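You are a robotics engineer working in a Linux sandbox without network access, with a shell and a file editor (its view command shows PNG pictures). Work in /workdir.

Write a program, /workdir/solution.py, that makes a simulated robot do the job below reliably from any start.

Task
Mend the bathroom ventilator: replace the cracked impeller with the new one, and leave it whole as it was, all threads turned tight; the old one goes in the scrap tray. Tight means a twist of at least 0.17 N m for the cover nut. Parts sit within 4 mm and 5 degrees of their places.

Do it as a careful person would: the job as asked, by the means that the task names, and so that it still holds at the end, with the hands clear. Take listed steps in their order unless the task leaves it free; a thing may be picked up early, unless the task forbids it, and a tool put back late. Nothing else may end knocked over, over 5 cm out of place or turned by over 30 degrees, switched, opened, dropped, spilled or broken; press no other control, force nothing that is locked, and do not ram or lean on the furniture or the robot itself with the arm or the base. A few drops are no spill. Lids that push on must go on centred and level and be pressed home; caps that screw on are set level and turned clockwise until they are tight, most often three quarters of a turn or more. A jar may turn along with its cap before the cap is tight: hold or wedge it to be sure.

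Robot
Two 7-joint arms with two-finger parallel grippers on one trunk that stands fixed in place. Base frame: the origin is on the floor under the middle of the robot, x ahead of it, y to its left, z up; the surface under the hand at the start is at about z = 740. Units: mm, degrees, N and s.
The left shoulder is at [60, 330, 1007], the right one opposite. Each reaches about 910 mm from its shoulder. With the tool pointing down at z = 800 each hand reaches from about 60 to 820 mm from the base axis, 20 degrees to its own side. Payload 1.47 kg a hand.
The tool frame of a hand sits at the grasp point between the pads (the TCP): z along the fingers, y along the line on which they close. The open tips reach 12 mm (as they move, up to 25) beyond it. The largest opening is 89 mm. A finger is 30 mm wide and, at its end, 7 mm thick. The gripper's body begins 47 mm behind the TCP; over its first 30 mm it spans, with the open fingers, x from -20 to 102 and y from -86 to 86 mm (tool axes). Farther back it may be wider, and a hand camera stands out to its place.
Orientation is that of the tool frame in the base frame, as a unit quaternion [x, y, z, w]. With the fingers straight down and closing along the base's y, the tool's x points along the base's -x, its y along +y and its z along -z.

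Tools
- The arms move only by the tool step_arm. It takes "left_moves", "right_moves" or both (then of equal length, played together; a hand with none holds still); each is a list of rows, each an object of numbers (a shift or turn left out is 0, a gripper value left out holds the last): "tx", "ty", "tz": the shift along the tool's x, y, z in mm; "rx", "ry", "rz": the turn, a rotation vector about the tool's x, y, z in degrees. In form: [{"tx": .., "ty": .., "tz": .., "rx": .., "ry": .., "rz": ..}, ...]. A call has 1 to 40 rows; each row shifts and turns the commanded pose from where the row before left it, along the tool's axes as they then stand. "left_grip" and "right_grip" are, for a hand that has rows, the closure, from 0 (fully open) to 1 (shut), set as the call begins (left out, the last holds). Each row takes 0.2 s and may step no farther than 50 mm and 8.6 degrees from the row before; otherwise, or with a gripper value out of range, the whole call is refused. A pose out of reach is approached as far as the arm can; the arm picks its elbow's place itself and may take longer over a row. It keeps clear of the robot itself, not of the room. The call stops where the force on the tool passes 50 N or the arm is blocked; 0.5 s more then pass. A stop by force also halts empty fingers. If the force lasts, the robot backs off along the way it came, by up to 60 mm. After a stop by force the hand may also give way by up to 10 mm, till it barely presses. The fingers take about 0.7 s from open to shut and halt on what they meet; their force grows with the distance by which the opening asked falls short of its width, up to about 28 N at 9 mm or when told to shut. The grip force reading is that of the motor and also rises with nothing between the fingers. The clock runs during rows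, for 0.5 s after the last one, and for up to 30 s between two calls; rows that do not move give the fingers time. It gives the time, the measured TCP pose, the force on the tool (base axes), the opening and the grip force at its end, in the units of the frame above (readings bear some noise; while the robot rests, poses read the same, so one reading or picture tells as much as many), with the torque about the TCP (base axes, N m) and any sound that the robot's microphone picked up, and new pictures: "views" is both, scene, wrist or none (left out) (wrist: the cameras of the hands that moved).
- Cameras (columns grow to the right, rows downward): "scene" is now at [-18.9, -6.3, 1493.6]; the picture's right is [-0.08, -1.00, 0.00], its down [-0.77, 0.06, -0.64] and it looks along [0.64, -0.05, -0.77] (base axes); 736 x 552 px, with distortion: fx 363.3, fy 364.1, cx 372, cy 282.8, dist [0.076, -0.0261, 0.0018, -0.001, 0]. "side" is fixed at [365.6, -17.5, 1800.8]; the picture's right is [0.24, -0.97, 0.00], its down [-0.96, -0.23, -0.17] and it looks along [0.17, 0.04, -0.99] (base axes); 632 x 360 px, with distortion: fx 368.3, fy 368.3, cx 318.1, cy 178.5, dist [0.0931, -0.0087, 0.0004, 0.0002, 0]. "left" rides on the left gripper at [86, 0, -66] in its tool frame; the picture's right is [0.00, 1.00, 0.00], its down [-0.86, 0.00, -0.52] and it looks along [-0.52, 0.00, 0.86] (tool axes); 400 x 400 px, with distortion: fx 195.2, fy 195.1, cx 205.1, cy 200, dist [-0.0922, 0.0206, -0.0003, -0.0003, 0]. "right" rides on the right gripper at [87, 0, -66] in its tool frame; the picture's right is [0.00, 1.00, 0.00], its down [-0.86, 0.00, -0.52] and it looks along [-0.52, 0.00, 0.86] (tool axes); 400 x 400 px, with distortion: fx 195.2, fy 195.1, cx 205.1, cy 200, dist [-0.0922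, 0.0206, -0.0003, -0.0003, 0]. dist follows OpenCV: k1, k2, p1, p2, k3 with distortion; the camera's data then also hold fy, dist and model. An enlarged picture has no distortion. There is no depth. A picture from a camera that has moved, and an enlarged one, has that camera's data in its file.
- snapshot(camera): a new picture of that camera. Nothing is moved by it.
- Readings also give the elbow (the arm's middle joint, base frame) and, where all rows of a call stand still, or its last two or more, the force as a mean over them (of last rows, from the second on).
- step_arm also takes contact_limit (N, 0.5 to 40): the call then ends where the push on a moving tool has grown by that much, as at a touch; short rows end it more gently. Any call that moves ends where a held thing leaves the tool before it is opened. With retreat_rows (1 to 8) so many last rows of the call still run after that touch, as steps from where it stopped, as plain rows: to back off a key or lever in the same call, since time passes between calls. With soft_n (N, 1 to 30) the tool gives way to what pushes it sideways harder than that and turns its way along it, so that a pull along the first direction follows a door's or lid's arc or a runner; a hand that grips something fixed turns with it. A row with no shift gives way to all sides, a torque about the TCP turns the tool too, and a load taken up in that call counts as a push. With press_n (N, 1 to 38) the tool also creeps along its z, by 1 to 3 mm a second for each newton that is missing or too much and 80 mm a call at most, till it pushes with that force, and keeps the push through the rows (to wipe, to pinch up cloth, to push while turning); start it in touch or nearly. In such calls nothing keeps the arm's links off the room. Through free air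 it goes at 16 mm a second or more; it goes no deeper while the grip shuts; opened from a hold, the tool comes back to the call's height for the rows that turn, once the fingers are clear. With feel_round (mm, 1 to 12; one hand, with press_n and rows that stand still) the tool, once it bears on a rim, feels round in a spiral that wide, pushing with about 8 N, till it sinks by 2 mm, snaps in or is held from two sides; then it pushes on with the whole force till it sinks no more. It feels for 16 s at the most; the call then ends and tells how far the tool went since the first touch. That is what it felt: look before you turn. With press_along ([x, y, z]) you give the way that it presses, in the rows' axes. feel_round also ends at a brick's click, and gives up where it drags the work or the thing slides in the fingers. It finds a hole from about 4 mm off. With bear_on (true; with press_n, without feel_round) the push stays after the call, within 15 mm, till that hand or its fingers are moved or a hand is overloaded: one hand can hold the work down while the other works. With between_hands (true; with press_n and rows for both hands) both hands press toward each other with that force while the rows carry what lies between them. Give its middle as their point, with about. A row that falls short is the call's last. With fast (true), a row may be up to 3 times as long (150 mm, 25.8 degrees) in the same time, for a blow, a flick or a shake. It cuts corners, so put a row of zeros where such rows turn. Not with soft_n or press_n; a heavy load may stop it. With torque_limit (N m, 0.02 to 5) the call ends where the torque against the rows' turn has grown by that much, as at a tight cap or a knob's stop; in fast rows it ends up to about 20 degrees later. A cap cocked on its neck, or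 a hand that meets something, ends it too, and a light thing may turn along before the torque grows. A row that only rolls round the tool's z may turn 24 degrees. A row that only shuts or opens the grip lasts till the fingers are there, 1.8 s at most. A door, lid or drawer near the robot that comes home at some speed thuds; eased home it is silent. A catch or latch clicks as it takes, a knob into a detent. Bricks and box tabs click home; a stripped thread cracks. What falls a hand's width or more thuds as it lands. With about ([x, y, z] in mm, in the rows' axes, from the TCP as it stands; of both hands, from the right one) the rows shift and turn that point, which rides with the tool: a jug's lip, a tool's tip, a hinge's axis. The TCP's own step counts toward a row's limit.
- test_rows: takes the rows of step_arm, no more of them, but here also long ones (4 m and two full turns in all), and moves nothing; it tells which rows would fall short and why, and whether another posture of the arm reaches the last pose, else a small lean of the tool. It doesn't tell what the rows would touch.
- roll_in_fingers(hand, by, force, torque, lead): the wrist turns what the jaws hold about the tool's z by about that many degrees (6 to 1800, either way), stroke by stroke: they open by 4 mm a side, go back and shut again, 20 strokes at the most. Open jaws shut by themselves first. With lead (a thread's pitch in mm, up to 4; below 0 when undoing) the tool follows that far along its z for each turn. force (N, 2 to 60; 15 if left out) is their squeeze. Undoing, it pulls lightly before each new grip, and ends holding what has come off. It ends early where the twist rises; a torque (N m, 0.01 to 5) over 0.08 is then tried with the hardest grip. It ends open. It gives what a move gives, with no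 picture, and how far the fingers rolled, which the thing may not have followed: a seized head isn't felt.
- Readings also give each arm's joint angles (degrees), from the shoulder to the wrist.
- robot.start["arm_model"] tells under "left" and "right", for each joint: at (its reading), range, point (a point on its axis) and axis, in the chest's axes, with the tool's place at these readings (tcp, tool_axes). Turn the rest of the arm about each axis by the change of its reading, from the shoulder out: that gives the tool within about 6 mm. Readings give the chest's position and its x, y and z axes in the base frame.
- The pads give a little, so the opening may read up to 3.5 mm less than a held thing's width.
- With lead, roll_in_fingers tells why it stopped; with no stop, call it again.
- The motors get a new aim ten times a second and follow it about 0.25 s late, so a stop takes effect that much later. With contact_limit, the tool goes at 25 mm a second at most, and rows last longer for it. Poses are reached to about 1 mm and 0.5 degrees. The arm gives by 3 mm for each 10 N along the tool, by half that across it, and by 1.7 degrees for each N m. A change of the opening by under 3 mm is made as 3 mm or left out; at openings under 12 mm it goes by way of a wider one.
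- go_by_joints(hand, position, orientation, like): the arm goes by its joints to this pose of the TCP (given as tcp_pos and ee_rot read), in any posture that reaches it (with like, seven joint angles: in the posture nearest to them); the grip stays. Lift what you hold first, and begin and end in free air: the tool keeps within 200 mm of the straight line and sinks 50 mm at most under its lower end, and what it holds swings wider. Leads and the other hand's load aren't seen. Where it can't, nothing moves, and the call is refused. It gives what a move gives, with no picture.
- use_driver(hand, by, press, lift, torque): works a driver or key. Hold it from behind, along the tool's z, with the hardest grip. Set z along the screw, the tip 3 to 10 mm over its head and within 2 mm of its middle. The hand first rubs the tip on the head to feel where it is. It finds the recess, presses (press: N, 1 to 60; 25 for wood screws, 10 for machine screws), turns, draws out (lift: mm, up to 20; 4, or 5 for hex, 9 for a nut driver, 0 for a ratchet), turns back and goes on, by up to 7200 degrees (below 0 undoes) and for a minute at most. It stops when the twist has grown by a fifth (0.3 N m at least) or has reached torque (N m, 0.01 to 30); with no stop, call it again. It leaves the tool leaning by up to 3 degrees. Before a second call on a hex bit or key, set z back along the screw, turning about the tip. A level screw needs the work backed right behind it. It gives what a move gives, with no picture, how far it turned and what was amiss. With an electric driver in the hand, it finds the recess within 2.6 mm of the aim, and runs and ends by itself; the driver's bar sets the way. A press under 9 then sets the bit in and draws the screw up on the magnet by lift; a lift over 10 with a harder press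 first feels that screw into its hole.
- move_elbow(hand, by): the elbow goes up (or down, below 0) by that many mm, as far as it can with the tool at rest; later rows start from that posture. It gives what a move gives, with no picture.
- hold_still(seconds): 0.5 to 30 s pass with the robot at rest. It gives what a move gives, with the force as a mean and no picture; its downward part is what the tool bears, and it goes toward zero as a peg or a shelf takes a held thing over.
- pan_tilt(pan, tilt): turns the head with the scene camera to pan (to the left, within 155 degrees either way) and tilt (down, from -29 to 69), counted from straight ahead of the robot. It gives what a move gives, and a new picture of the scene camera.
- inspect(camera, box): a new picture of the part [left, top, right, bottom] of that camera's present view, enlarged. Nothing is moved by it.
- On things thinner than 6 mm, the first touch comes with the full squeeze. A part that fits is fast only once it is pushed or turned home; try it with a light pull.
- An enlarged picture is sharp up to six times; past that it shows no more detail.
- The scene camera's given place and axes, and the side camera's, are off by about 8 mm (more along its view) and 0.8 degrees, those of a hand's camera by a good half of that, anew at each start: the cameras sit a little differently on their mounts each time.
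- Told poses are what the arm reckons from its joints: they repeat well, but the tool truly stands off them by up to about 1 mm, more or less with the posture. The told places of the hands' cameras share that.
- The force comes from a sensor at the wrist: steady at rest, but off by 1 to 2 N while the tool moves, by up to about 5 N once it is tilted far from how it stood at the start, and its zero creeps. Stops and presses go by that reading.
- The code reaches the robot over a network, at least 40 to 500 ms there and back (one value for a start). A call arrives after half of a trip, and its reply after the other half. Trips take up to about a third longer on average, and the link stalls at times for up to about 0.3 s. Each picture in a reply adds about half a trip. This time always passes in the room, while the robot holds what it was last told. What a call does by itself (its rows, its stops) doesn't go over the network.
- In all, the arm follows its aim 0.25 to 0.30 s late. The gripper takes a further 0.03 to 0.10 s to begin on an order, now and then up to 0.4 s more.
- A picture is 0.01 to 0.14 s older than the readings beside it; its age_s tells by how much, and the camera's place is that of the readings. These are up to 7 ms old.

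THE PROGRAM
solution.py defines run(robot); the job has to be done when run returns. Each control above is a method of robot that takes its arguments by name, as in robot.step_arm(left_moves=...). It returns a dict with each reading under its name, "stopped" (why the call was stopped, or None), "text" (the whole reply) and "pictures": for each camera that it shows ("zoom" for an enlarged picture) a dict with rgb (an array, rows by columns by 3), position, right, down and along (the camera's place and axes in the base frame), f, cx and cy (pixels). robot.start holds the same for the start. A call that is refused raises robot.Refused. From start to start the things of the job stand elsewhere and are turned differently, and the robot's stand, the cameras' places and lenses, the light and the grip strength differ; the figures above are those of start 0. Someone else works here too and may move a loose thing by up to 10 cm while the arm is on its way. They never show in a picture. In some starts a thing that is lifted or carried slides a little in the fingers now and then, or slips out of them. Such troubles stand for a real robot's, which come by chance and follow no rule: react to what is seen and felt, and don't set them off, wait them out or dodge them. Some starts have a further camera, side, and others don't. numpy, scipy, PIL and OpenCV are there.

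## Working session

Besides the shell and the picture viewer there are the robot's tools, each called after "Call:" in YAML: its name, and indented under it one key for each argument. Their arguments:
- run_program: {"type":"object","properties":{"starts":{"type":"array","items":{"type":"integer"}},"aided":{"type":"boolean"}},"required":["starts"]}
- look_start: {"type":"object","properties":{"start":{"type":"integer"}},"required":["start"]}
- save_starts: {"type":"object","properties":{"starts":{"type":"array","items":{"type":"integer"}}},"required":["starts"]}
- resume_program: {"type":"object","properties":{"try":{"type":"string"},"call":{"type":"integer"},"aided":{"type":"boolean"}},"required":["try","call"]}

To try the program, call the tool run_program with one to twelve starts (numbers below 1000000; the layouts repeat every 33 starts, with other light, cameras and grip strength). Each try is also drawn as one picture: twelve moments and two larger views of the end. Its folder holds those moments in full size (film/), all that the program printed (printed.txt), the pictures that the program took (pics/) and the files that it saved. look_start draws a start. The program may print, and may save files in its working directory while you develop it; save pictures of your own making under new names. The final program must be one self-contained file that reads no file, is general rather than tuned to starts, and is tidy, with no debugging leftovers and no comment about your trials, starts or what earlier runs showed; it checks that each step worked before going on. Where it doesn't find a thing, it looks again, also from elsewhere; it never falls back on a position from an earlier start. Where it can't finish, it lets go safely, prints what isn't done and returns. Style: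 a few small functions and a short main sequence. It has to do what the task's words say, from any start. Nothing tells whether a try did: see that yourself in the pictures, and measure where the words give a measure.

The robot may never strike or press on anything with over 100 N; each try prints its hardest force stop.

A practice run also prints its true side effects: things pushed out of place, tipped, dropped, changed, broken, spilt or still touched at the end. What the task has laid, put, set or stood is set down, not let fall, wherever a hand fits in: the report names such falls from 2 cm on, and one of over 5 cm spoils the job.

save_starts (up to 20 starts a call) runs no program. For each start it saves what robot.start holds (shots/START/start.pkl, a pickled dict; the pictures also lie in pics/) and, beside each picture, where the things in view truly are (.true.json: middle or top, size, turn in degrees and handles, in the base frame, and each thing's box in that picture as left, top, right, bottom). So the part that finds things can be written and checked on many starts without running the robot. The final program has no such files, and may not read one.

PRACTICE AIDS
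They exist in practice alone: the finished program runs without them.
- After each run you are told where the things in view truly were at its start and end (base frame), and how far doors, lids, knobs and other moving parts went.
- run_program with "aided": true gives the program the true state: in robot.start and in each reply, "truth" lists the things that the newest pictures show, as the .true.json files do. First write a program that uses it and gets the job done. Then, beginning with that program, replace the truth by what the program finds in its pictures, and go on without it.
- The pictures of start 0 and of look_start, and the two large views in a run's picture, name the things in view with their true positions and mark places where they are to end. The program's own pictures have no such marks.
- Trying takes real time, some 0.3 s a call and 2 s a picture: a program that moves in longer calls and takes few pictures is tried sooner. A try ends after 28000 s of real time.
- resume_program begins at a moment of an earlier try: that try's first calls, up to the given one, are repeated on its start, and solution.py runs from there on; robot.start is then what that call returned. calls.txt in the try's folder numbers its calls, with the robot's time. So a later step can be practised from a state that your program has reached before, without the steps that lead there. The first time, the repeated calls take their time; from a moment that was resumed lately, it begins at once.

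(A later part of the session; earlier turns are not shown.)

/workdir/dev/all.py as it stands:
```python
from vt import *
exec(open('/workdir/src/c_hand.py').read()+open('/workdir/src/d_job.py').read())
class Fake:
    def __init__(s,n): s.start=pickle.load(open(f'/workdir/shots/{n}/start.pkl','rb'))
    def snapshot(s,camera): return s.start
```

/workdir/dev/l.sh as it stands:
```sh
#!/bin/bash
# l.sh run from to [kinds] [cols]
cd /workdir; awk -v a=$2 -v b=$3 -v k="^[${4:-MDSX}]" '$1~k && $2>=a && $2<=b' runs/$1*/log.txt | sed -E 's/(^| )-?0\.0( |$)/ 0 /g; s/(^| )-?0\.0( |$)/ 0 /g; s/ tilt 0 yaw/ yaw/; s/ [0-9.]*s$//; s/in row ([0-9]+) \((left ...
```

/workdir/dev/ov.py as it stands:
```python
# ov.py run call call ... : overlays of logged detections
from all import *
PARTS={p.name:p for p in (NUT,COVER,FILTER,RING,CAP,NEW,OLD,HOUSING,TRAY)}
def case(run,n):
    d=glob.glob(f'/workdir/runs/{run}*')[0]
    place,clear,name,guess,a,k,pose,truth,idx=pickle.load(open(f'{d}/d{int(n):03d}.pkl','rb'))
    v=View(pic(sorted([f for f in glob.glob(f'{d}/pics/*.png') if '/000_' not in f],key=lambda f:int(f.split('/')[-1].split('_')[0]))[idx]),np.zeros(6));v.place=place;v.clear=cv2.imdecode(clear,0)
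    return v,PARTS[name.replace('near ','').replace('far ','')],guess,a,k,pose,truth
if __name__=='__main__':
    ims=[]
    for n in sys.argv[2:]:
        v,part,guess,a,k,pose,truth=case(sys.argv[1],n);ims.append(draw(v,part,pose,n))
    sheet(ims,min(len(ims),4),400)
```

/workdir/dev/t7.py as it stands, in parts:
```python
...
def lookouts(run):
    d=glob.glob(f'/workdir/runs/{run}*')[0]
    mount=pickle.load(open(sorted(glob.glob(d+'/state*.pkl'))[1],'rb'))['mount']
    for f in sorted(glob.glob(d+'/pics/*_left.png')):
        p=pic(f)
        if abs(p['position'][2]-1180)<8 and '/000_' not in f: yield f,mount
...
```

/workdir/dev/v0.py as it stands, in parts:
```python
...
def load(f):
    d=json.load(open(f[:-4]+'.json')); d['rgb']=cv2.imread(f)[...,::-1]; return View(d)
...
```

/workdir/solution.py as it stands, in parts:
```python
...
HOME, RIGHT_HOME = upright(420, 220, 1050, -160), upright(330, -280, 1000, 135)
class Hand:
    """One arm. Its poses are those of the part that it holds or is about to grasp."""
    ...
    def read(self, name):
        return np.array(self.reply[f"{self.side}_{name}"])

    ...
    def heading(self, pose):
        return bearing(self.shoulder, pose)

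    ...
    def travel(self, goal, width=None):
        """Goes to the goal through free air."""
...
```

Call:
run_program:
  starts: [16,9,1]
  aided: true

```text
start 16: the program ran to its end; ended at 494 s after 250 calls; force stops 0; side effects: none; picture: runs/019_start16/film.png
truly, at the start (base frame, mm): new impeller middle [551.0, 139.0, 762.0], turned 6.0 degrees; inlet ring middle [695.0, 140.0, 814.0], turned -90.0 degrees; dust filter middle [695.0, 140.0, 829.0], turned -90.0 degrees; louvred cover middle [695.0, 140.0, 836.0], turned -90.0 degrees; cover nut middle [636.0, 199.0, 855.0], turned -90.0 degrees; cover nut middle [754.0, 81.0, 855.0], turned -90.0 degrees; scrap top [605.0, -200.0, 753.0], turned -90.0 degrees; letter box door of flat 6 middle [292.0, -446.0, 1132.0], turned to 0.0 degrees (shut 0.0, open 88.0); letter flap of flat 8 middle [292.0, -446.0, 1040.0], turned to -0.0 degrees (shut 0.0, open 80.0); letter box door of flat 8 middle [292.0, -446.0, 1007.0], turned to 0.0 degrees (shut 0.0, open 88.0); letter flap of flat 6 middle [292.0, -446.0, 1165.0], turned to -0.0 degrees (shut 0.0, open 80.0); letter box lock of flat 5 middle [462.0, -460.0, 1115.0], turned to 0.0 degrees (shut 0.0, open 90.0); letter box lock of flat 7 middle [462.0, -460.0, 990.0], turned to 0.0 degrees (shut 0.0, open 90.0); letter box door of flat 5 middle [562.0, -446.0, 1132.0], turned to 0.0 degrees (shut 0.0, open 88.0); letter flap of flat 7 middle [562.0, -446.0, 1040.0], turned to -0.0 degrees (shut 0.0, open 80.0); letter box door of flat 7 middle [562.0, -446.0, 1007.0], turned to 0.0 degrees (shut 0.0, open 88.0)
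truly, at the end (base frame, mm): new impeller middle [562.0, 343.0, 762.0], turned -130.0 degrees; inlet ring middle [655.0, 154.0, 814.0], turned -90.0 degrees; dust filter middle [655.0, 154.0, 829.0], turned -90.0 degrees; louvred cover middle [654.0, 154.0, 836.0], turned -90.0 degrees; cover nut middle [655.0, 341.0, 757.0], turned 135.0 degrees; cover nut middle [713.0, 95.0, 855.0], turned -90.0 degrees; scrap top [605.0, -200.0, 753.0], turned -90.0 degrees; letter box door of flat 8 middle [292.0, -446.0, 1007.0], turned to 0.0 degrees (shut 0.0, open 88.0); letter flap of flat 8 middle [292.0, -446.0, 1040.0], turned to -0.0 degrees (shut 0.0, open 80.0); letter box door of flat 6 middle [292.0, -446.0, 1132.0], turned to 0.0 degrees (shut 0.0, open 88.0); letter flap of flat 6 middle [292.0, -446.0, 1165.0], turned to -0.0 degrees (shut 0.0, open 80.0); letter box lock of flat 7 middle [462.0, -460.0, 990.0], turned to 0.0 degrees (shut 0.0, open 90.0); letter box lock of flat 8 middle [192.0, -460.0, 990.0], turned to 0.0 degrees (shut 0.0, open 90.0); letter box lock of flat 5 middle [462.0, -460.0, 1115.0], turned to 0.0 degrees (shut 0.0, open 90.0); letter box lock of flat 6 middle [192.0, -460.0, 1115.0], turned to 0.0 degrees (shut 0.0, open 90.0); letter box door of flat 7 middle [562.0, -446.0, 1007.0], turned to 0.0 degrees (shut 0.0, open 88.0)
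truly, parts that move: letter box door of flat 6 turns from 0 (shut) to 88 (open) degrees: 0 at the start, 0 to 0 on the way, 0 at the end; letter flap of flat 8 turns from 0 (shut) to 80 (open) degrees: -0 at the start, -0 to -0 on the way, -0 at the end; letter box door of flat 8 turns from 0 (shut) to 88 (open) degrees: 0 at the start, 0 to 0 on the way, 0 at the end; letter flap of flat 6 turns from 0 (shut) to 80 (open) degrees: -0 at the start, -0 to -0 on the way, -0 at the end; letter box lock of flat 5 turns from 0 (shut) to 90 (open) degrees: 0 at the start, 0 to 0 on the way, 0 at the end; letter box lock of flat 7 turns from 0 (shut) to 90 (open) degrees: 0 at the start, 0 to 0 on the way, 0 at the end; letter box door of flat 5 turns from 0 (shut) to 88 (open) degrees: 0 at the start, 0 to 0 on the way, 0 at the end; letter flap of flat 7 turns from 0 (shut) to 80 (open) degrees: -0 at the start, -0 to -0 on the way, -0 at the end
draw_near: the ventilator does not slide to its place
take_off: the far cover nut is not to be seen
take_off: the far cover nut is not to be seen
take_off: the far cover nut is not to be seen
take_off: the far cover nut is not to be seen
not done: take off far cover nut
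not done: take off cover
not done: take off dust filter
not done: take off inlet ring
not done: take off spinner cap
not done: scrap cracked impeller
not done: put on new impeller
not done: put on spinner cap
not done: press home spinner cap
not done: put on inlet ring
not done: put on dust filter
not done: put on cover
not done: put on near cover nut
not done: put on far cover nut
not done: tighten near cover nut
not done: tighten far cover nut
not done: push back

start 9: the program ran to its end; ended at 631 s after 274 calls; force stops 0; side effects: none; picture: runs/019_start9/film.png
truly, at the start (base frame, mm): new impeller middle [471.0, 81.0, 762.0], turned -64.0 degrees; inlet ring middle [645.0, 40.0, 814.0], turned -90.0 degrees; dust filter middle [645.0, 40.0, 829.0], turned -90.0 degrees; louvred cover middle [645.0, 40.0, 836.0], turned -90.0 degrees; cover nut middle [586.0, 99.0, 855.0], turned -90.0 degrees; cover nut middle [704.0, -19.0, 855.0], turned -90.0 degrees; scrap top [555.0, -300.0, 753.0], turned -90.0 degrees; scrap tray middle [555.0, -300.0, 762.0], turned -90.0 degrees; letter box lock of flat 7 middle [412.0, -560.0, 990.0], turned to 0.0 degrees (shut 0.0, open 90.0); letter box door of flat 7 middle [512.0, -546.0, 1007.0], turned to 0.0 degrees (shut 0.0, open 88.0); letter flap of flat 7 middle [512.0, -546.0, 1040.0], turned to -0.0 degrees (shut 0.0, open 80.0); letter box lock of flat 5 middle [412.0, -560.0, 1115.0], turned to 0.0 degrees (shut 0.0, open 90.0); letter box door of flat 5 middle [512.0, -546.0, 1132.0], turned to 0.0 degrees (shut 0.0, open 88.0); letter box door of flat 8 middle [242.0, -546.0, 1007.0], turned to 0.0 degrees (shut 0.0, open 88.0); letter flap of flat 8 middle [242.0, -546.0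, 1040.0], turned to -0.0 degrees (shut 0.0, open 80.0); letter flap of flat 5 middle [512.0, -546.0, 1165.0], turned to -0.0 degrees (shut 0.0, open 80.0)
truly, at the end (base frame, mm): new impeller middle [690.0, 246.0, 762.0], turned 167.0 degrees; inlet ring middle [612.0, 58.0, 814.0], turned -90.0 degrees; dust filter middle [612.0, 57.0, 829.0], turned -90.0 degrees; louvred cover middle [611.0, 58.0, 836.0], turned -90.0 degrees; cover nut middle [595.0, 245.0, 757.0], turned 81.0 degrees; cover nut middle [671.0, -1.0, 855.0], turned -90.0 degrees; scrap top [555.0, -300.0, 753.0], turned -90.0 degrees; letter box door of flat 8 middle [242.0, -546.0, 1007.0], turned to 0.0 degrees (shut 0.0, open 88.0); letter flap of flat 8 middle [242.0, -546.0, 1040.0], turned to -0.0 degrees (shut 0.0, open 80.0); letter box lock of flat 7 middle [412.0, -560.0, 990.0], turned to 0.0 degrees (shut 0.0, open 90.0); letter box door of flat 6 middle [242.0, -546.0, 1132.0], turned to 0.0 degrees (shut 0.0, open 88.0); letter box lock of flat 5 middle [412.0, -560.0, 1115.0], turned to 0.0 degrees (shut 0.0, open 90.0); letter flap of flat 6 middle [242.0, -546.0, 1165.0], turned to -0.0 degrees (shut 0.0, open 80.0); letter box door of flat 7 middle [512.0, -546.0, 1007.0], turned to 0.0 degrees (shut 0.0, open 88.0); letter flap of flat 7 middle [512.0, -546.0, 1040.0], turned to -0.0 degrees (shut 0.0, open 80.0); letter box lock of flat 8 middle [142.0, -560.0, 990.0], turned to 0.0 degrees (shut 0.0, open 90.0)
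truly, parts that move: letter box lock of flat 7 turns from 0 (shut) to 90 (open) degrees: 0 at the start, 0 to 0 on the way, 0 at the end; letter box door of flat 7 turns from 0 (shut) to 88 (open) degrees: 0 at the start, 0 to 0 on the way, 0 at the end; letter flap of flat 7 turns from 0 (shut) to 80 (open) degrees: -0 at the start, -0 to -0 on the way, -0 at the end; letter box lock of flat 5 turns from 0 (shut) to 90 (open) degrees: 0 at the start, 0 to 0 on the way, 0 at the end; letter box door of flat 5 turns from 0 (shut) to 88 (open) degrees: 0 at the start, 0 to 0 on the way, 0 at the end; letter box door of flat 8 turns from 0 (shut) to 88 (open) degrees: 0 at the start, 0 to 0 on the way, 0 at the end; letter flap of flat 8 turns from 0 (shut) to 80 (open) degrees: -0 at the start, -0 to -0 on the way, -0 at the end; letter flap of flat 5 turns from 0 (shut) to 80 (open) degrees: -0 at the start, -0 to -0 on the way, -0 at the end
take_off: the near cover nut is not to be seen
take_off: the near cover nut is not to be seen
take_off: the left hand did not get to [ 789. -125.  897.]
take_off: the left hand did not get to [ 792. -128.  897.]
take_off: the left hand did not get to [ 797. -131.  897.]
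take_off: the far cover nut is not to be seen
not done: take off far cover nut
not done: take off cover
not done: take off dust filter
not done: take off inlet ring
not done: take off spinner cap
not done: scrap cracked impeller
not done: put on new impeller
not done: put on spinner cap
not done: press home spinner cap
not done: put on inlet ring
not done: put on dust filter
not done: put on cover
not done: put on near cover nut
not done: put on far cover nut
not done: tighten near cover nut
not done: tighten far cover nut
not done: push back

start 1: the program ran to its end; ended at 504 s after 279 calls; force stops 0; side effects: none; picture: runs/019_start1/film.png
truly, at the start (base frame, mm): new impeller middle [590.0, 235.0, 762.0], turned 170.0 degrees; inlet ring middle [645.0, 90.0, 814.0], turned -90.0 degrees; dust filter middle [645.0, 90.0, 829.0], turned -90.0 degrees; louvred cover middle [645.0, 90.0, 836.0], turned -90.0 degrees; cover nut middle [586.0, 149.0, 855.0], turned -90.0 degrees; cover nut middle [704.0, 31.0, 855.0], turned -90.0 degrees; scrap top [555.0, -250.0, 753.0], turned -90.0 degrees; letter flap of flat 7 middle [512.0, -496.0, 1040.0], turned to -0.0 degrees (shut 0.0, open 80.0); letter box door of flat 5 middle [512.0, -496.0, 1132.0], turned to 0.0 degrees (shut 0.0, open 88.0); letter box door of flat 7 middle [512.0, -496.0, 1007.0], turned to 0.0 degrees (shut 0.0, open 88.0); letter box lock of flat 5 middle [412.0, -510.0, 1115.0], turned to 0.0 degrees (shut 0.0, open 90.0); letter flap of flat 5 middle [512.0, -496.0, 1165.0], turned to -0.0 degrees (shut 0.0, open 80.0); scrap tray middle [555.0, -250.0, 762.0], turned -90.0 degrees; letter box lock of flat 7 middle [412.0, -510.0, 990.0], turned to 0.0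 degrees (shut 0.0, open 90.0); letter flap of flat 8 middle [242.0, -496.0, 1040.0], turned to -0.0 degrees (shut 0.0, open 80.0); letter box door of flat 6 middle [242.0, -496.0, 1132.0], turned to 0.0 degrees (shut 0.0, open 88.0)
truly, at the end (base frame, mm): new impeller middle [703.0, 283.0, 762.0], turned 106.0 degrees; inlet ring middle [630.0, 95.0, 814.0], turned -90.0 degrees; dust filter middle [630.0, 95.0, 829.0], turned -90.0 degrees; louvred cover middle [630.0, 95.0, 836.0], turned -90.0 degrees; cover nut middle [612.0, 283.0, 757.0], turned 82.0 degrees; cover nut middle [689.0, 35.0, 855.0], turned -90.0 degrees; scrap top [555.0, -250.0, 753.0], turned -90.0 degrees; letter box door of flat 8 middle [242.0, -496.0, 1007.0], turned to 0.0 degrees (shut 0.0, open 88.0); letter flap of flat 8 middle [242.0, -496.0, 1040.0], turned to -0.0 degrees (shut 0.0, open 80.0); letter box lock of flat 7 middle [412.0, -510.0, 990.0], turned to 0.0 degrees (shut 0.0, open 90.0); letter box door of flat 6 middle [242.0, -496.0, 1132.0], turned to 0.0 degrees (shut 0.0, open 88.0); letter box lock of flat 5 middle [412.0, -510.0, 1115.0], turned to 0.0 degrees (shut 0.0, open 90.0); letter flap of flat 6 middle [242.0, -496.0, 1165.0], turned to -0.0 degrees (shut 0.0, open 80.0); letter box door of flat 7 middle [512.0, -496.0, 1007.0], turned to 0.0 degrees (shut 0.0, open 88.0); letter flap of flat 7 middle [512.0, -496.0, 1040.0], turned to -0.0 degrees (shut 0.0, open 80.0); letter box lock of flat 8 middle [142.0, -510.0, 990.0], turned to 0.0 degrees (shut 0.0, open 90.0)
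truly, parts that move: letter flap of flat 7 turns from 0 (shut) to 80 (open) degrees: -0 at the start, -0 to -0 on the way, -0 at the end; letter box door of flat 5 turns from 0 (shut) to 88 (open) degrees: 0 at the start, 0 to 0 on the way, 0 at the end; letter box door of flat 7 turns from 0 (shut) to 88 (open) degrees: 0 at the start, 0 to 0 on the way, 0 at the end; letter box lock of flat 5 turns from 0 (shut) to 90 (open) degrees: 0 at the start, 0 to 0 on the way, 0 at the end; letter flap of flat 5 turns from 0 (shut) to 80 (open) degrees: -0 at the start, -0 to -0 on the way, -0 at the end; letter box lock of flat 7 turns from 0 (shut) to 90 (open) degrees: 0 at the start, 0 to 0 on the way, 0 at the end; letter flap of flat 8 turns from 0 (shut) to 80 (open) degrees: -0 at the start, -0 to -0 on the way, -0 at the end; letter box door of flat 6 turns from 0 (shut) to 88 (open) degrees: 0 at the start, 0 to 0 on the way, 0 at the end
survey: the right hand did not get to [ 330. -280. 1000.]
survey: the right hand did not get to [ 330. -280. 1000.]
draw_near: the ventilator does not slide to its place
draw_near: the ventilator does not slide to its place
take_off: the near cover nut is not to be seen
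take_off: the near cover nut is not to be seen
take_off: the left hand did not get to [ 560.  120. 1060.]
take_off: the left hand did not get to [ 560.  120. 1060.]
take_off: the left hand did not get to [ 419.  248. 1090.]
take_off: the left hand did not get to [ 818. -126.  897.]
not done: take off far cover nut
not done: take off cover
not done: take off dust filter
not done: take off inlet ring
not done: take off spinner cap
not done: scrap cracked impeller
not done: put on new impeller
not done: put on spinner cap
not done: press home spinner cap
not done: put on inlet ring
not done: put on dust filter
not done: put on cover
not done: put on near cover nut
not done: put on far cover nut
not done: tighten near cover nut
not done: tighten far cover nut
not done: push back
```

```bash
cd /workdir && sed -i 's/| cut -c1/| sed -E "s,^M ([0-9]+) [0-9]+ ([lr]) [a-z_]*\/,\\1\\2 ," | cut -c1/' dev/l.sh; dev/l.sh 019_start16 28 52 MDX 150; echo; Q='s/xx//' dev/l.sh 019_start1 0 8 MDX 330
```

```text
D 28 new impeller 0.79 563.3 341.6 783.9 44.9 0.3 -0.1 |d 0.5 -0.4 0 0 0 0 |free -0.5 -0.3 -0.2 0 -0.6 0.3 |true 563 342 797 yaw -130.0 err 0.3 -0.4 -
29l check_hold @ 563.4 341.8 784.3 45.4 -0.6 -0.1 |e 0.9 -0.5 0.3 0.4 |F 0.1 -0.1 0.2 |T 0.00 |w 30.1 
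30l lower @ 561.8 343.2 749.4 44.9 0.3 -0.1 |e -0.7 0.9 20.4 -0.1 |F 0 0 0.3 |T -0.01 |w 30.1 r13 force   
31l release @ 561.8 343.2 749.3 44.8 0.3 -0.1 |e 0 0 -0.1 -0.1 |F 0 -0.1 0.3 |T 0.00 |w 45.4 
32l release @ 561.6 342.7 799.4 44.9 0.3 -0.1 |e -0.2 -0.5 0 0 |F 0 -0.4 0.1 |T 0.00 |w 45.4 
33l travel @ 695.0 195.2 897.8 -90.2 -0.2 -0.4 |e -0.3 -0.8 -1.2 -0.2 |F -0.3 -0.7 0 |T 0.00 |w 45.4 
D 34 cover 0.91 695.2 141.1 809.0 -89.8 0 0 |d 0 0.1 0 0 0 0 |free 0 0 -0.2 0 0.1 -0.1 |true 695 140 836 yaw -90.0 err 0.2 1.1 0
35l travel @ 695.4 141.1 859.5 -90.0 0.2 0.4 |e 0.2 0 0.5 -0.2 |F 0 -0.1 0.3 |T 0.00 |w 49.6 
D 36 cover 0.93 694.9 141.0 809.0 -89.8 0 0 |d -0.3 -0.1 0 0 0 0 |free 0 0 -0.1 0 0.1 0.1 |true 695 140 836 yaw -90.0 err -0.1 1.0 0
37l travel @ 694.8 142.0 828.0 -89.5 -0.2 -0.2 |e -0.1 1.0 -1.0 0.3 |F 0.1 0 -0.4 |T 0.00 |w 49.6 
38l lower @ 695.4 140.5 810.4 -90.0 -0.2 -0.2 |e 0.5 -0.5 1.4 -0.2 |F 0 -0.2 0.2 |T 0.00 |w 49.6 
39l grasp @ 695.3 140.7 810.1 -89.8 0.3 0.2 |e 0.4 -0.3 1.1 0 |F 3.6 -0.4 0.4 |T -0.02 |w 33.9 
40l slide @ 655.5 154.4 810.4 -89.8 0.5 0.6 |e 3.0 -1.9 1.4 0 |F 6.5 -2.4 0.2 |T 0.04 |w 33.9 
41l release @ 655.7 154.5 809.9 -89.8 0.5 0.3 |e 3.1 -1.8 0.9 0 |F 0.1 0 0.3 |T -0.01 |w 49.9 
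42l release @ 651.8 156.2 847.3 -89.8 0.5 0.3 |e -0.8 -0.1 -1.7 0 |F -0.1 -0.1 0.3 |T -0.01 |w 49.9 
43l travel @ 655.8 209.1 900.4 -89.8 -0.5 -0.2 |e 0.3 -0.2 1.4 0.2 |F 0.1 0 0.1 |T 0.00 |w 49.9 
D 44 cover 0.92 656.0 155.0 810.4 -89.3 0.5 0.6 |d 0.5 0.7 0 0.5 0 0 |free -0.5 -0.1 -1.6 -0.2 -0.4 -0.5 |true 655 154 836 yaw -90.0 err 0.7 1.2 1.4
45l travel @ 656.5 155.6 860.9 -89.4 0.6 0.7 |e 0.5 0.6 0.5 0 |F -0.2 0 0.2 |T -0.01 |w 49.9 
D 46 cover 0.87 655.9 154.2 810.4 -89.4 0.5 0.6 |d -0.1 -0.8 0 -0.1 0 0 |free -0.7 0.6 -1.4 -0.1 -0.4 -0.6 |true 655 154 836 yaw -90.0 err 0.6 0.4 1.4
47l travel @ 655.3 154.1 829.6 -89.4 0.6 0.6 |e -0.6 -0.1 -0.8 0.1 |F 0.2 0 0.1 |T 0.00 |w 49.9 
48l lower @ 656.6 154.0 811.0 -89.4 0.6 0.7 |e 0.7 -0.2 0.6 0.1 |F 0.1 0 0 |T 0.00 |w 49.9 
49l grasp @ 655.9 154.0 811.1 -89.4 0.6 0.6 |e 0 -0.2 0.7 0.1 |F -1.4 0.6 3.5 |T -0.02 |w 33.9 
50l slide @ 655.8 154.0 811.3 -89.6 0.4 0.6 |e 3.3 -2.2 2.3 0.2 |F 7.2 -3.1 0.9 |T 0.19 |w 33.9 
51l release @ 655.7 154.0 811.1 -89.6 0.4 0.6 |e 3.2 -2.2 2.1 0.2 |F 0.1 0.1 0.3 |T -0.01 |w 49.9 
52l release @ 652.0 156.1 849.2 -90.1 -0.1 0.1 |e -0.6 -0.1 0.2 -0.3 |F -0.2 -0.3 0.5 |T -0.01 |w 49.9 

1r travel @ 409.0 -192.5 1036.9 170.5 0 0.2 |e 79.0 87.5 36.9 35.5 |F 0.2 0 -0.1 |T -0.01 |w 0 |q 46 -22 -20 r3 arm was blocked; the commanded pose is n ['the right forearm leant on something, up to 21 N']
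X 1 the right hand did not get to [ 330. -280. 1000.]
2r travel @ 400.3 -196.3 1032.4 167.9 0.3 0.8 |e 70.3 83.7 32.4 32.9 |F 0.4 -0.2 0.2 |T -0.01 |w 0 |q 39 -22 -14 r2 arm was blocked; the commanded pose is n ['the right forearm leant on something, up to 40 N', 'hardest press of base, trunk or arm so far: 39 N']
X 2 the right hand did not get to [ 330. -280. 1000.]
3r travel @ 330.1 -280.0 999.9 135.1 0.1 -0.2 |e 0.1 0 -0.1 0.1 |F 0.5 -0.4 -0.4 |T 0.00 |w 0 |q 27 -42 -12  ['hardest press of base, trunk or arm so far: 39 N']
4l travel @ 420.1 219.8 1050.5 -160.0 0 0 |e 0.1 -0.2 0.5 0 |F -0.5 0.1 -0.1 |T 0.00 |w 88.8 |q 34 -20 -14  ['hardest press of base, trunk or arm so far: 39 N']
6l travel @ 560.3 120.0 1060.4 -172.4 0 -0.2 |e 0.3 0 0.4 0.3 |F -0.2 0.3 0.5 |T 0.01 |w 88.8 |q 24 14 -2  ['hardest press of base, trunk or arm so far: 39 N']
D 7 cover 0.92 638.4 90.3 809.0 -90.6 0 0 |d 78.4 -29.7 0 -0.6 0 0 |free 0 0.2 -0.6 0.1 -0.5 -0.4 |true 645 90 836 yaw -90.0 err -6.6 0.3 0
8l travel @ 677.4 129.4 898.5 -135.1 0.2 -0.1 |e 0.1 0.2 -0.5 -0.1 |F -0.1 -0.1 -0.3 |T 0.01 |w 88.8 |q 22 39 -6  ['hardest press of base, trunk or arm so far: 39 N']
1r travel @ 329.6 -280.6 999.4 135.0 0.3 -0.1 |e -0.4 -0.6 -0.6 0 |F 0.2 -0.1 -0.3 |T 0.00 |w 0 |q 28 -42 -13  
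2l travel @ 420.0 220.0 1050.3 -159.9 0.2 -0.4 |e 0 0 0.3 0.1 |F 0.4 0.2 -0.1 |T 0.00 |w 89.0 |q 84 -35 -49  
4l travel @ 560.4 120.5 1061.2 -172.8 -0.1 0 |e 0.4 0.5 1.2 0 |F 0.4 0.4 0.7 |T 0.01 |w 89.0 |q 22 13 1  
D 5 cover 0.89 693.9 145.6 806.4 -89.9 -0.3 -0.9 |d 133.9 25.6 -2.6 0.1 -0.3 -0.9 |free 0 0 0 0 0 0 |true 695 140 836 yaw -90.0 err -0.7 5.5 -2.6
6l travel @ 732.8 184.2 897.4 -134.7 0.2 -0.1 |e 0 -0.3 -1.6 0.3 |F 0.1 -0.2 0.2 |T -0.01 |w 89.0 |q 14 52 -5  
D 7 cover 0.88 695.2 146.5 809.0 -89.8 0 0 |d 1.3 0.9 0 0.1 0 0 |free -0.4 -0.4 -1.1 -0.1 0.1 -0.4 |true 695 140 836 yaw -90.0 err 0.2 6.5 0
8l travel @ 693.6 147.4 913.9 -135.1 -0.3 0.1 |e -1.6 0.8 -0.1 -0.1 |F 0.2 0.1 0 |T 0.00 |w 89.0 |q 19 41 -4  
```

```bash
cd /workdir && sed -i 's#runs/\$1\*/log.txt#$(ls -d runs/$1* | head -1)/log.txt#' dev/l.sh && sed -i "s#d=glob.glob(f'/workdir/runs/{run}\*')\[0\]#d=sorted(glob.glob(f'/workdir/runs/{run}*'))[0]#" dev/*.py; dev/l.sh 019_start16 0 300 S; dev/l.sh 019_start16 60 70 D 170;  dev/l.sh 019_start16 110 128 D 170; Q='s/xx//' dev/l.sh 019_start1 0 300 M 400 | grep "leant\|blocked\|reach" | cut -c1-330| head; python3 - <<'E'
import pickle
for s in range(20):
    d=pickle.load(open(f'shots/{s}/start.pkl','rb'));print(s,d['right_tcp_pos'],d['right_joint angles'],d['right_elbow'],'|',d['left_elbow'])
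E
```

```text
S 0 survey [] real 0
S 15 draw_near [] real 40
S 64 take_off ['near cover nut'] real 146
S 123 take_off ['far cover nut'] real 329
S 247 stand_clear [] real 554
D 64 cover 0.93 654.9 155.1 808.9 -89.7 -0.1 0.4 |d 0.7 0.1 0 -0.1 0 0 |free 0 -0.1 0.1 0 0.2 -0.3 |true 655 154 836 yaw -90.0 err -0.3 1.0 -0.1
D 68 cover 0.90 655.0 155.0 808.9 -89.7 -0.1 0.4 |d 0.2 -0.1 0 -0.1 0 0 |free -0.1 0 -0.6 0.1 0.1 -0.3 |true 655 154 836 yaw -90.0 err -0.2 1.0 -0.1
D 70 near cover nut 0.28 602.1 216.1 842.2 0 2.7 6.0 |d 6.6 2.4 -4.8 0 2.7 6.0 |free 0.8 -0.1 1.1 0 1.1 0.4 |true 596 213 855 yaw -90.0 err 5.7 2.3 -4.9
D 119 near cover nut 0.72 654.0 342.5 784.0 0 -0.1 0.5 |d -0.1 -0.5 0 0 0 0 |free -1.9 -0.2 -1.4 0 -1.4 -0.6 |true 654 342 791 yaw 135.0 err 0 0.4 1.0
D 127 cover 0.93 654.5 154.9 808.9 -89.8 -0.1 0.4 |d -0.5 -0.1 0 -0.1 0 0 |free -0.1 0 -0.3 0 0.1 -0.4 |true 654 154 836 yaw -90.0 err 0.4 0.8 -0.1
1r travel @ 409.0 -192.5 1036.9 170.5 0 0.2 |e 79.0 87.5 36.9 35.5 |F 0.2 0 -0.1 |T -0.01 |w 0 |q 46 -22 -20 r3 arm was blocked; the commanded pose is n ['the right forearm leant on something, up to 21 N']
2r travel @ 400.3 -196.3 1032.4 167.9 0.3 0.8 |e 70.3 83.7 32.4 32.9 |F 0.4 -0.2 0.2 |T -0.01 |w 0 |q 39 -22 -14 r2 arm was blocked; the commanded pose is n ['the right forearm leant on something, up to 40 N', 'hardest press of base, trunk or arm so far: 39 N']
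232l travel @ 614.3 73.7 1019.0 -130.5 0 0 |e 54.3 -46.3 -41.0 42.3 |F -0.2 -0.3 0.5 |T 0.00 |w 40.4 |q 1 58 45  ['left hand out of reach, approached as far as the arm can: row 17 (row 17: the arm is stretched; short by 13.0 mm and 8.0 degrees)', 'hardest press of base, trunk or arm so far: 39 N']
233l travel @ 612.5 74.1 1018.8 -131.3 0 -0.1 |e 52.5 -45.9 -41.2 41.5 |F -0.5 0.1 0.8 |T 0.04 |w 40.4 |q 1 58 45  ['left hand out of reach, approached as far as the arm can: row 1 (row 1: the arm is stretched; short by 13.0 mm and 8.0 degrees)', 'hardest press of base, trunk or arm so far: 39 N']
247l travel @ 611.3 74.6 1017.7 -131.7 -0.1 0.1 |e 51.3 -45.4 -42.3 41.1 |F -0.3 -0.2 0.3 |T 0.00 |w 40.4 |q 4 64 59  ['left hand out of reach, approached as far as the arm can: row 17 (row 17: the arm is stretched; short by 14.0 mm and 8.0 degrees)', 'hardest press of base, trunk or arm so far: 39 N']
248l travel @ 608.3 76.9 1019.2 -133.2 -0.2 0.2 |e 48.3 -43.1 -40.8 39.6 |F -0.6 0.3 0.5 |T 0.06 |w 40.4 |q 0 60 55  ['left hand out of reach, approached as far as the arm can: row 1 (row 1: the arm is stretched; short by 11.0 mm and 7.0 degrees)', 'hardest press of base, trunk or arm so far: 39 N']
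249l travel @ 566.8 116.8 1044.1 -141.0 25.6 0.3 |e 148.0 -131.2 -45.9 26.9 |F -0.4 0.2 0.4 |T 0.02 |w 40.4 |q -21 45 65 r4 arm was blocked; the commanded pose is no ['the left wrist leant on something, up to 25 N', 'hardest press of base, trunk or arm so far: 39 N']
250l travel @ 421.3 220.0 1050.3 -160.2 -0.1 0.2 |e 1.3 0 0.3 -0.2 |F -0.3 -0.4 -0.2 |T 0.00 |w 40.4 |q -98 35 132  ['the left wrist leant on something, up to 7 N', 'hardest press of base, trunk or arm so far: 39 N']
275l travel @ 577.5 -46.5 1023.3 -154.9 -27.5 -0.1 |e -240.0 79.7 126.3 -154.9 |F -0.7 -0.3 -0.1 |T -0.01 |w 40.4 |q 28 53 26  ['left hand out of reach, approached as far as the arm can: row 5 (row 5: the arm is stretched; short by 3.0 mm and 1.0 degrees)', 'hardest press of base, trunk or arm so far: 39 N']
276l travel @ 577.5 -46.6 1023.3 -153.8 -27.5 -0.1 |e -240.0 79.6 126.3 -153.8 |F -0.3 -0.3 -0.1 |T 0.00 |w 40.4 |q 28 52 26  ['left hand out of reach, approached as far as the arm can: row 1 (row 1: the arm is stretched; short by 12.0 mm and 6.0 degrees)', 'hardest press of base, trunk or arm so far: 39 N']
0 [359.7, -154.5, 1105.2] [43.9, -25.3, -10.3, 118.1, -4.2, 86.9, -145.3] [10.2, -391.1, 1294.1] | [33.1, 419.0, 1289.9]
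1 [430.7, -169.0, 1072.9] [48.8, -15.8, -21.7, 114.6, -5.9, 80.2, -151.3] [53.1, -367.1, 1302.0] | [13.0, 383.0, 1296.2]
2 [450.0, -108.1, 1028.1] [30.5, -5.8, -0.8, 113.2, -0.1, 72.5, -150.3] [79.9, -319.0, 1304.1] | [72.0, 519.0, 1237.1]
3 [381.6, -88.4, 1109.6] [45.3, -14.4, -7.1, 108.4, -1.8, 85.8, -141.5] [49.0, -349.9, 1304.0] | [78.0, 440.1, 1283.0]
4 [368.9, -131.4, 1090.7] [46.6, -21.8, -11.1, 117.7, -4.1, 83.8, -143.2] [24.9, -380.8, 1298.0] | [42.9, 396.2, 1296.7]
5 [447.6, -117.8, 1051.6] [37.2, -7.4, -7.9, 111.0, -1.0, 76.3, -150.4] [76.0, -327.1, 1303.9] | [36.9, 489.0, 1258.0]
6 [443.6, -132.6, 1056.5] [37.6, -9.5, -9.4, 112.3, -1.7, 77.1, -151.4] [68.2, -334.7, 1304.9] | [31.9, 423.9, 1288.0]
7 [427.7, -177.3, 1043.8] [35.9, -16.1, -11.6, 120.5, -3.3, 75.2, -154.4] [40.0, -357.1, 1303.0] | [25.9, 436.1, 1283.1]
8 [379.9, -95.5, 1060.5] [44.5, -16.2, -7.1, 118.1, -2.0, 78.0, -141.9] [41.8, -356.9, 1302.9] | [62.0, 441.1, 1283.0]
9 [407.1, -220.0, 1028.0] [53.7, -26.2, -29.9, 128.4, -13.2, 75.2, -150.2] [29.0, -417.2, 1290.0] | [42.1, 403.1, 1294.8]
10 [363.3, -147.5, 1112.6] [59.7, -25.6, -21.5, 115.6, -9.1, 88.4, -139.5] [34.9, -411.0, 1291.9] | [47.1, 389.2, 1298.3]
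11 [446.6, -121.2, 1047.4] [41.7, -8.0, -12.4, 112.2, -1.8, 75.6, -150.2] [75.0, -331.9, 1304.0] | [40.8, 409.0, 1293.0]
12 [358.4, -158.2, 1094.1] [43.2, -26.2, -10.1, 120.7, -4.4, 85.1, -145.5] [5.9, -393.9, 1292.9] | [174.0, 508.0, 1217.0]
13 [416.6, -200.8, 1039.3] [54.8, -22.7, -29.2, 124.3, -11.2, 76.0, -149.9] [40.0, -403.0, 1295.0] | [6.1, 387.2, 1294.0]
14 [367.5, -135.8, 1107.7] [23.4, -21.8, 7.0, 115.2, 2.5, 86.5, -150.3] [2.0, -348.1, 1298.0] | [61.0, 537.9, 1220.1]
15 [379.0, -98.4, 1113.5] [45.6, -15.8, -8.0, 109.1, -2.2, 86.6, -142.0] [44.1, -355.9, 1303.0] | [85.9, 475.1, 1264.9]
16 [378.3, -100.6, 1083.8] [45.5, -16.9, -8.2, 114.9, -2.4, 81.8, -142.0] [40.0, -360.9, 1301.8] | [67.0, 530.8, 1226.1]
17 [440.4, -140.6, 1063.8] [12.3, -10.8, 12.8, 112.3, 2.4, 78.3, -155.6] [52.8, -319.9, 1304.0] | [25.0, 435.2, 1283.0]
18 [446.9, -121.3, 1022.6] [40.9, -7.7, -11.8, 116.0, -1.7, 71.4, -150.3] [76.1, -331.0, 1303.9] | [49.0, 446.0, 1280.9]
19 [507.6, -100.6, 1018.0] [5.1, 5.2, 23.1, 102.8, -2.2, 72.4, -151.3] [133.0, -303.0, 1293.9] | [67.0, 473.1, 1267.9]
```

View /workdir/runs/019_start1/film.png

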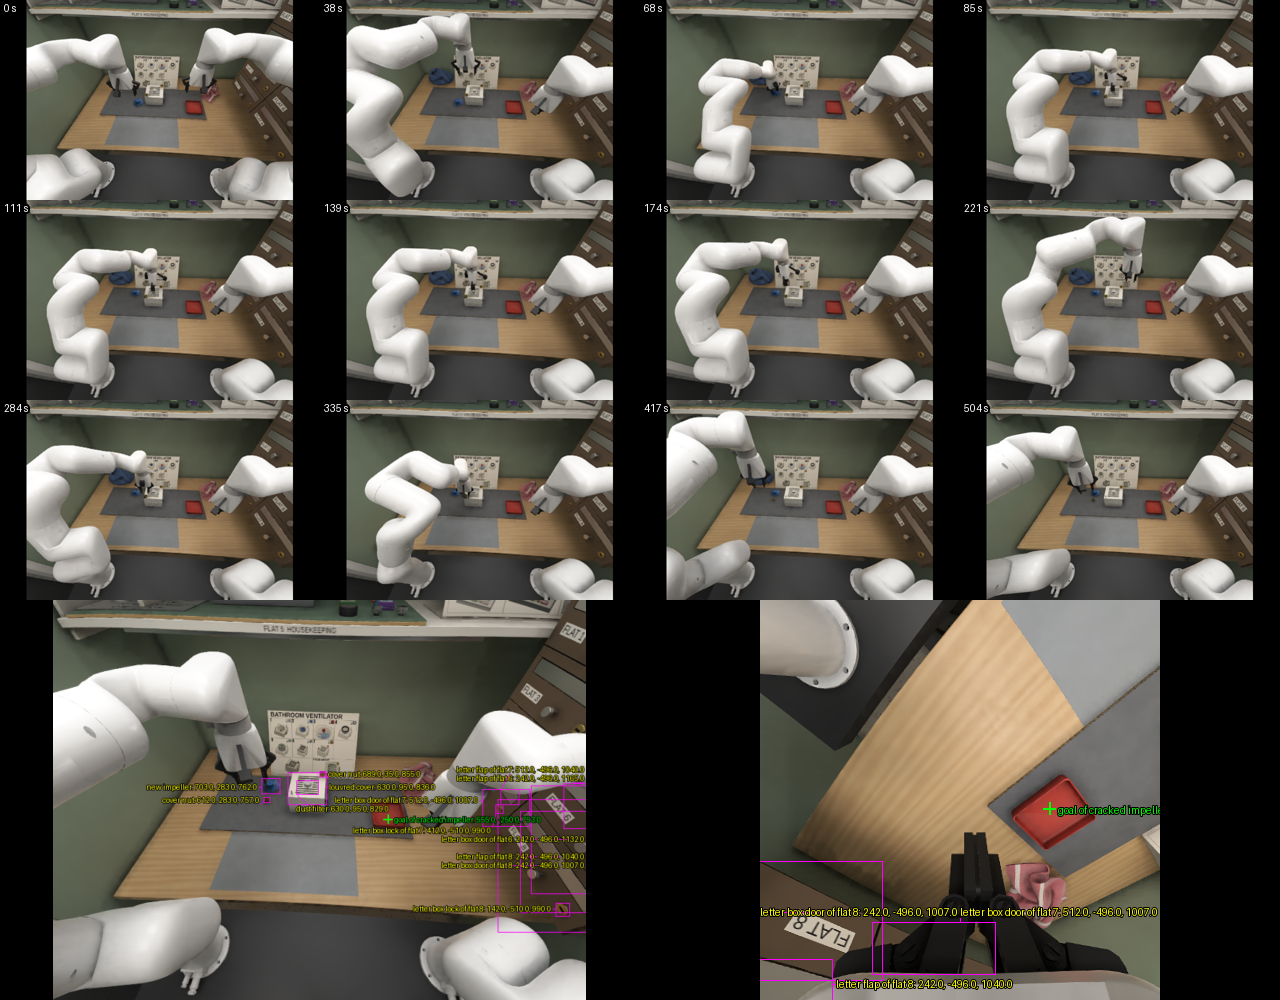

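```bash
cd /workdir && grep -l "leant" runs/*/log.txt; (cd dev; python3 ov.py 019_start16 70 129 119; cp ../pics/s.png ../pics/s2.png); cat src/*.py > solution.py; cat >> solution.py <<'E'

def run(robot):
    h=Hand(robot,'right')
    robot.pan_tilt(pan=-75,tilt=25)
    def show(t): print(t,h.read('joint angles'),h.read('elbow'),[l for l in h.reply['text'].split('\n') if 'leant' in l])
    show('start')
    q=h.read('joint angles');q[[0,2,4]]=h.heading(h.aim),0,0
    h.reply=robot.go_by_joints(hand='right',position=h.read('tcp_pos').tolist(),orientation=h.read('ee_rot').tolist(),like=q.tolist());show('sq')
    robot.snapshot(camera='scene')
    h.travel(RIGHT_HOME,width=0);show('home')
    robot.snapshot(camera='scene')
    robot.pan_tilt(pan=80,tilt=15)
E
```

```text
runs/019_start1/log.txt
```

Call:
run_program:
  starts: [1]
  aided: true

```text
start 1: the program ran to its end; ended at 9 s after 6 calls; force stops 0; side effects: none; picture: runs/020_start1/film.png
truly, at the start (base frame, mm): new impeller middle [590.0, 235.0, 762.0], turned 170.0 degrees; inlet ring middle [645.0, 90.0, 814.0], turned -90.0 degrees; dust filter middle [645.0, 90.0, 829.0], turned -90.0 degrees; louvred cover middle [645.0, 90.0, 836.0], turned -90.0 degrees; cover nut middle [586.0, 149.0, 855.0], turned -90.0 degrees; cover nut middle [704.0, 31.0, 855.0], turned -90.0 degrees; scrap top [555.0, -250.0, 753.0], turned -90.0 degrees; letter flap of flat 7 middle [512.0, -496.0, 1040.0], turned to -0.0 degrees (shut 0.0, open 80.0); letter box door of flat 5 middle [512.0, -496.0, 1132.0], turned to 0.0 degrees (shut 0.0, open 88.0); letter box door of flat 7 middle [512.0, -496.0, 1007.0], turned to 0.0 degrees (shut 0.0, open 88.0); letter box lock of flat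 5 middle [412.0, -510.0, 1115.0], turned to 0.0 degrees (shut 0.0, open 90.0); letter flap of flat 5 middle [512.0, -496.0, 1165.0], turned to -0.0 degrees (shut 0.0, open 80.0); scrap tray middle [555.0, -250.0, 762.0], turned -90.0 degrees; letter box lock of flat 7 middle [412.0, -510.0, 990.0], turned to 0.0 degrees (shut 0.0, open 90.0); letter flap of flat 8 middle [242.0, -496.0, 1040.0], turned to -0.0 degrees (shut 0.0, open 80.0); letter box door of flat 6 middle [242.0, -496.0, 1132.0], turned to 0.0 degrees (shut 0.0, open 88.0)
truly, at the end (base frame, mm): new impeller middle [590.0, 235.0, 762.0], turned 170.0 degrees; inlet ring middle [645.0, 90.0, 814.0], turned -90.0 degrees; dust filter middle [645.0, 90.0, 829.0], turned -90.0 degrees; louvred cover middle [645.0, 90.0, 836.0], turned -90.0 degrees; cover nut middle [586.0, 149.0, 855.0], turned -90.0 degrees; cover nut middle [704.0, 31.0, 855.0], turned -90.0 degrees; scrap top [555.0, -250.0, 753.0], turned -90.0 degrees; letter box door of flat 8 middle [242.0, -496.0, 1007.0], turned to 0.0 degrees (shut 0.0, open 88.0); letter flap of flat 8 middle [242.0, -496.0, 1040.0], turned to -0.0 degrees (shut 0.0, open 80.0); letter box lock of flat 5 middle [412.0, -510.0, 1115.0], turned to 0.0 degrees (shut 0.0, open 90.0); letter box door of flat 7 middle [512.0, -496.0, 1007.0], turned to 0.0 degrees (shut 0.0, open 88.0); letter flap of flat 7 middle [512.0, -496.0, 1040.0], turned to -0.0 degrees (shut 0.0, open 80.0); letter box door of flat 5 middle [512.0, -496.0, 1132.0], turned to 0.0 degrees (shut 0.0, open 88.0); letter flap of flat 5 middle [512.0, -496.0, 1165.0], turned to -0.0 degrees (shut 0.0, open 80.0); scrap tray middle [555.0, -250.0, 762.0], turned -90.0 degrees; ventilator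 housing middle [645.0, 84.0, 807.0], turned -90.0 degrees
truly, parts that move: letter flap of flat 7 turns from 0 (shut) to 80 (open) degrees: -0 at the start, -0 to -0 on the way, -0 at the end; letter box door of flat 5 turns from 0 (shut) to 88 (open) degrees: 0 at the start, 0 to 0 on the way, 0 at the end; letter box door of flat 7 turns from 0 (shut) to 88 (open) degrees: 0 at the start, 0 to 0 on the way, 0 at the end; letter box lock of flat 5 turns from 0 (shut) to 90 (open) degrees: 0 at the start, 0 to 0 on the way, 0 at the end; letter flap of flat 5 turns from 0 (shut) to 80 (open) degrees: -0 at the start, -0 to -0 on the way, -0 at the end; letter box lock of flat 7 turns from 0 (shut) to 90 (open) degrees: 0 at the start, 0 to 0 on the way, 0 at the end; letter flap of flat 8 turns from 0 (shut) to 80 (open) degrees: -0 at the start, -0 to -0 on the way, -0 at the end; letter box door of flat 6 turns from 0 (shut) to 88 (open) degrees: 0 at the start, 0 to 0 on the way, 0 at the end
start [  48.8  -15.8  -21.7  114.6   -5.9   80.2 -151.3] [  53.1 -367.1 1302. ] []
sq [  24.5  -14.5   -0.8  114.7   -0.2   79.9 -156.4] [  39.9 -340.1 1304. ] []
home [  12.8  -41.1   -1.9  142.6   -1.    78.4 -123.3] [ -89.1 -364.9 1262. ] []
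```

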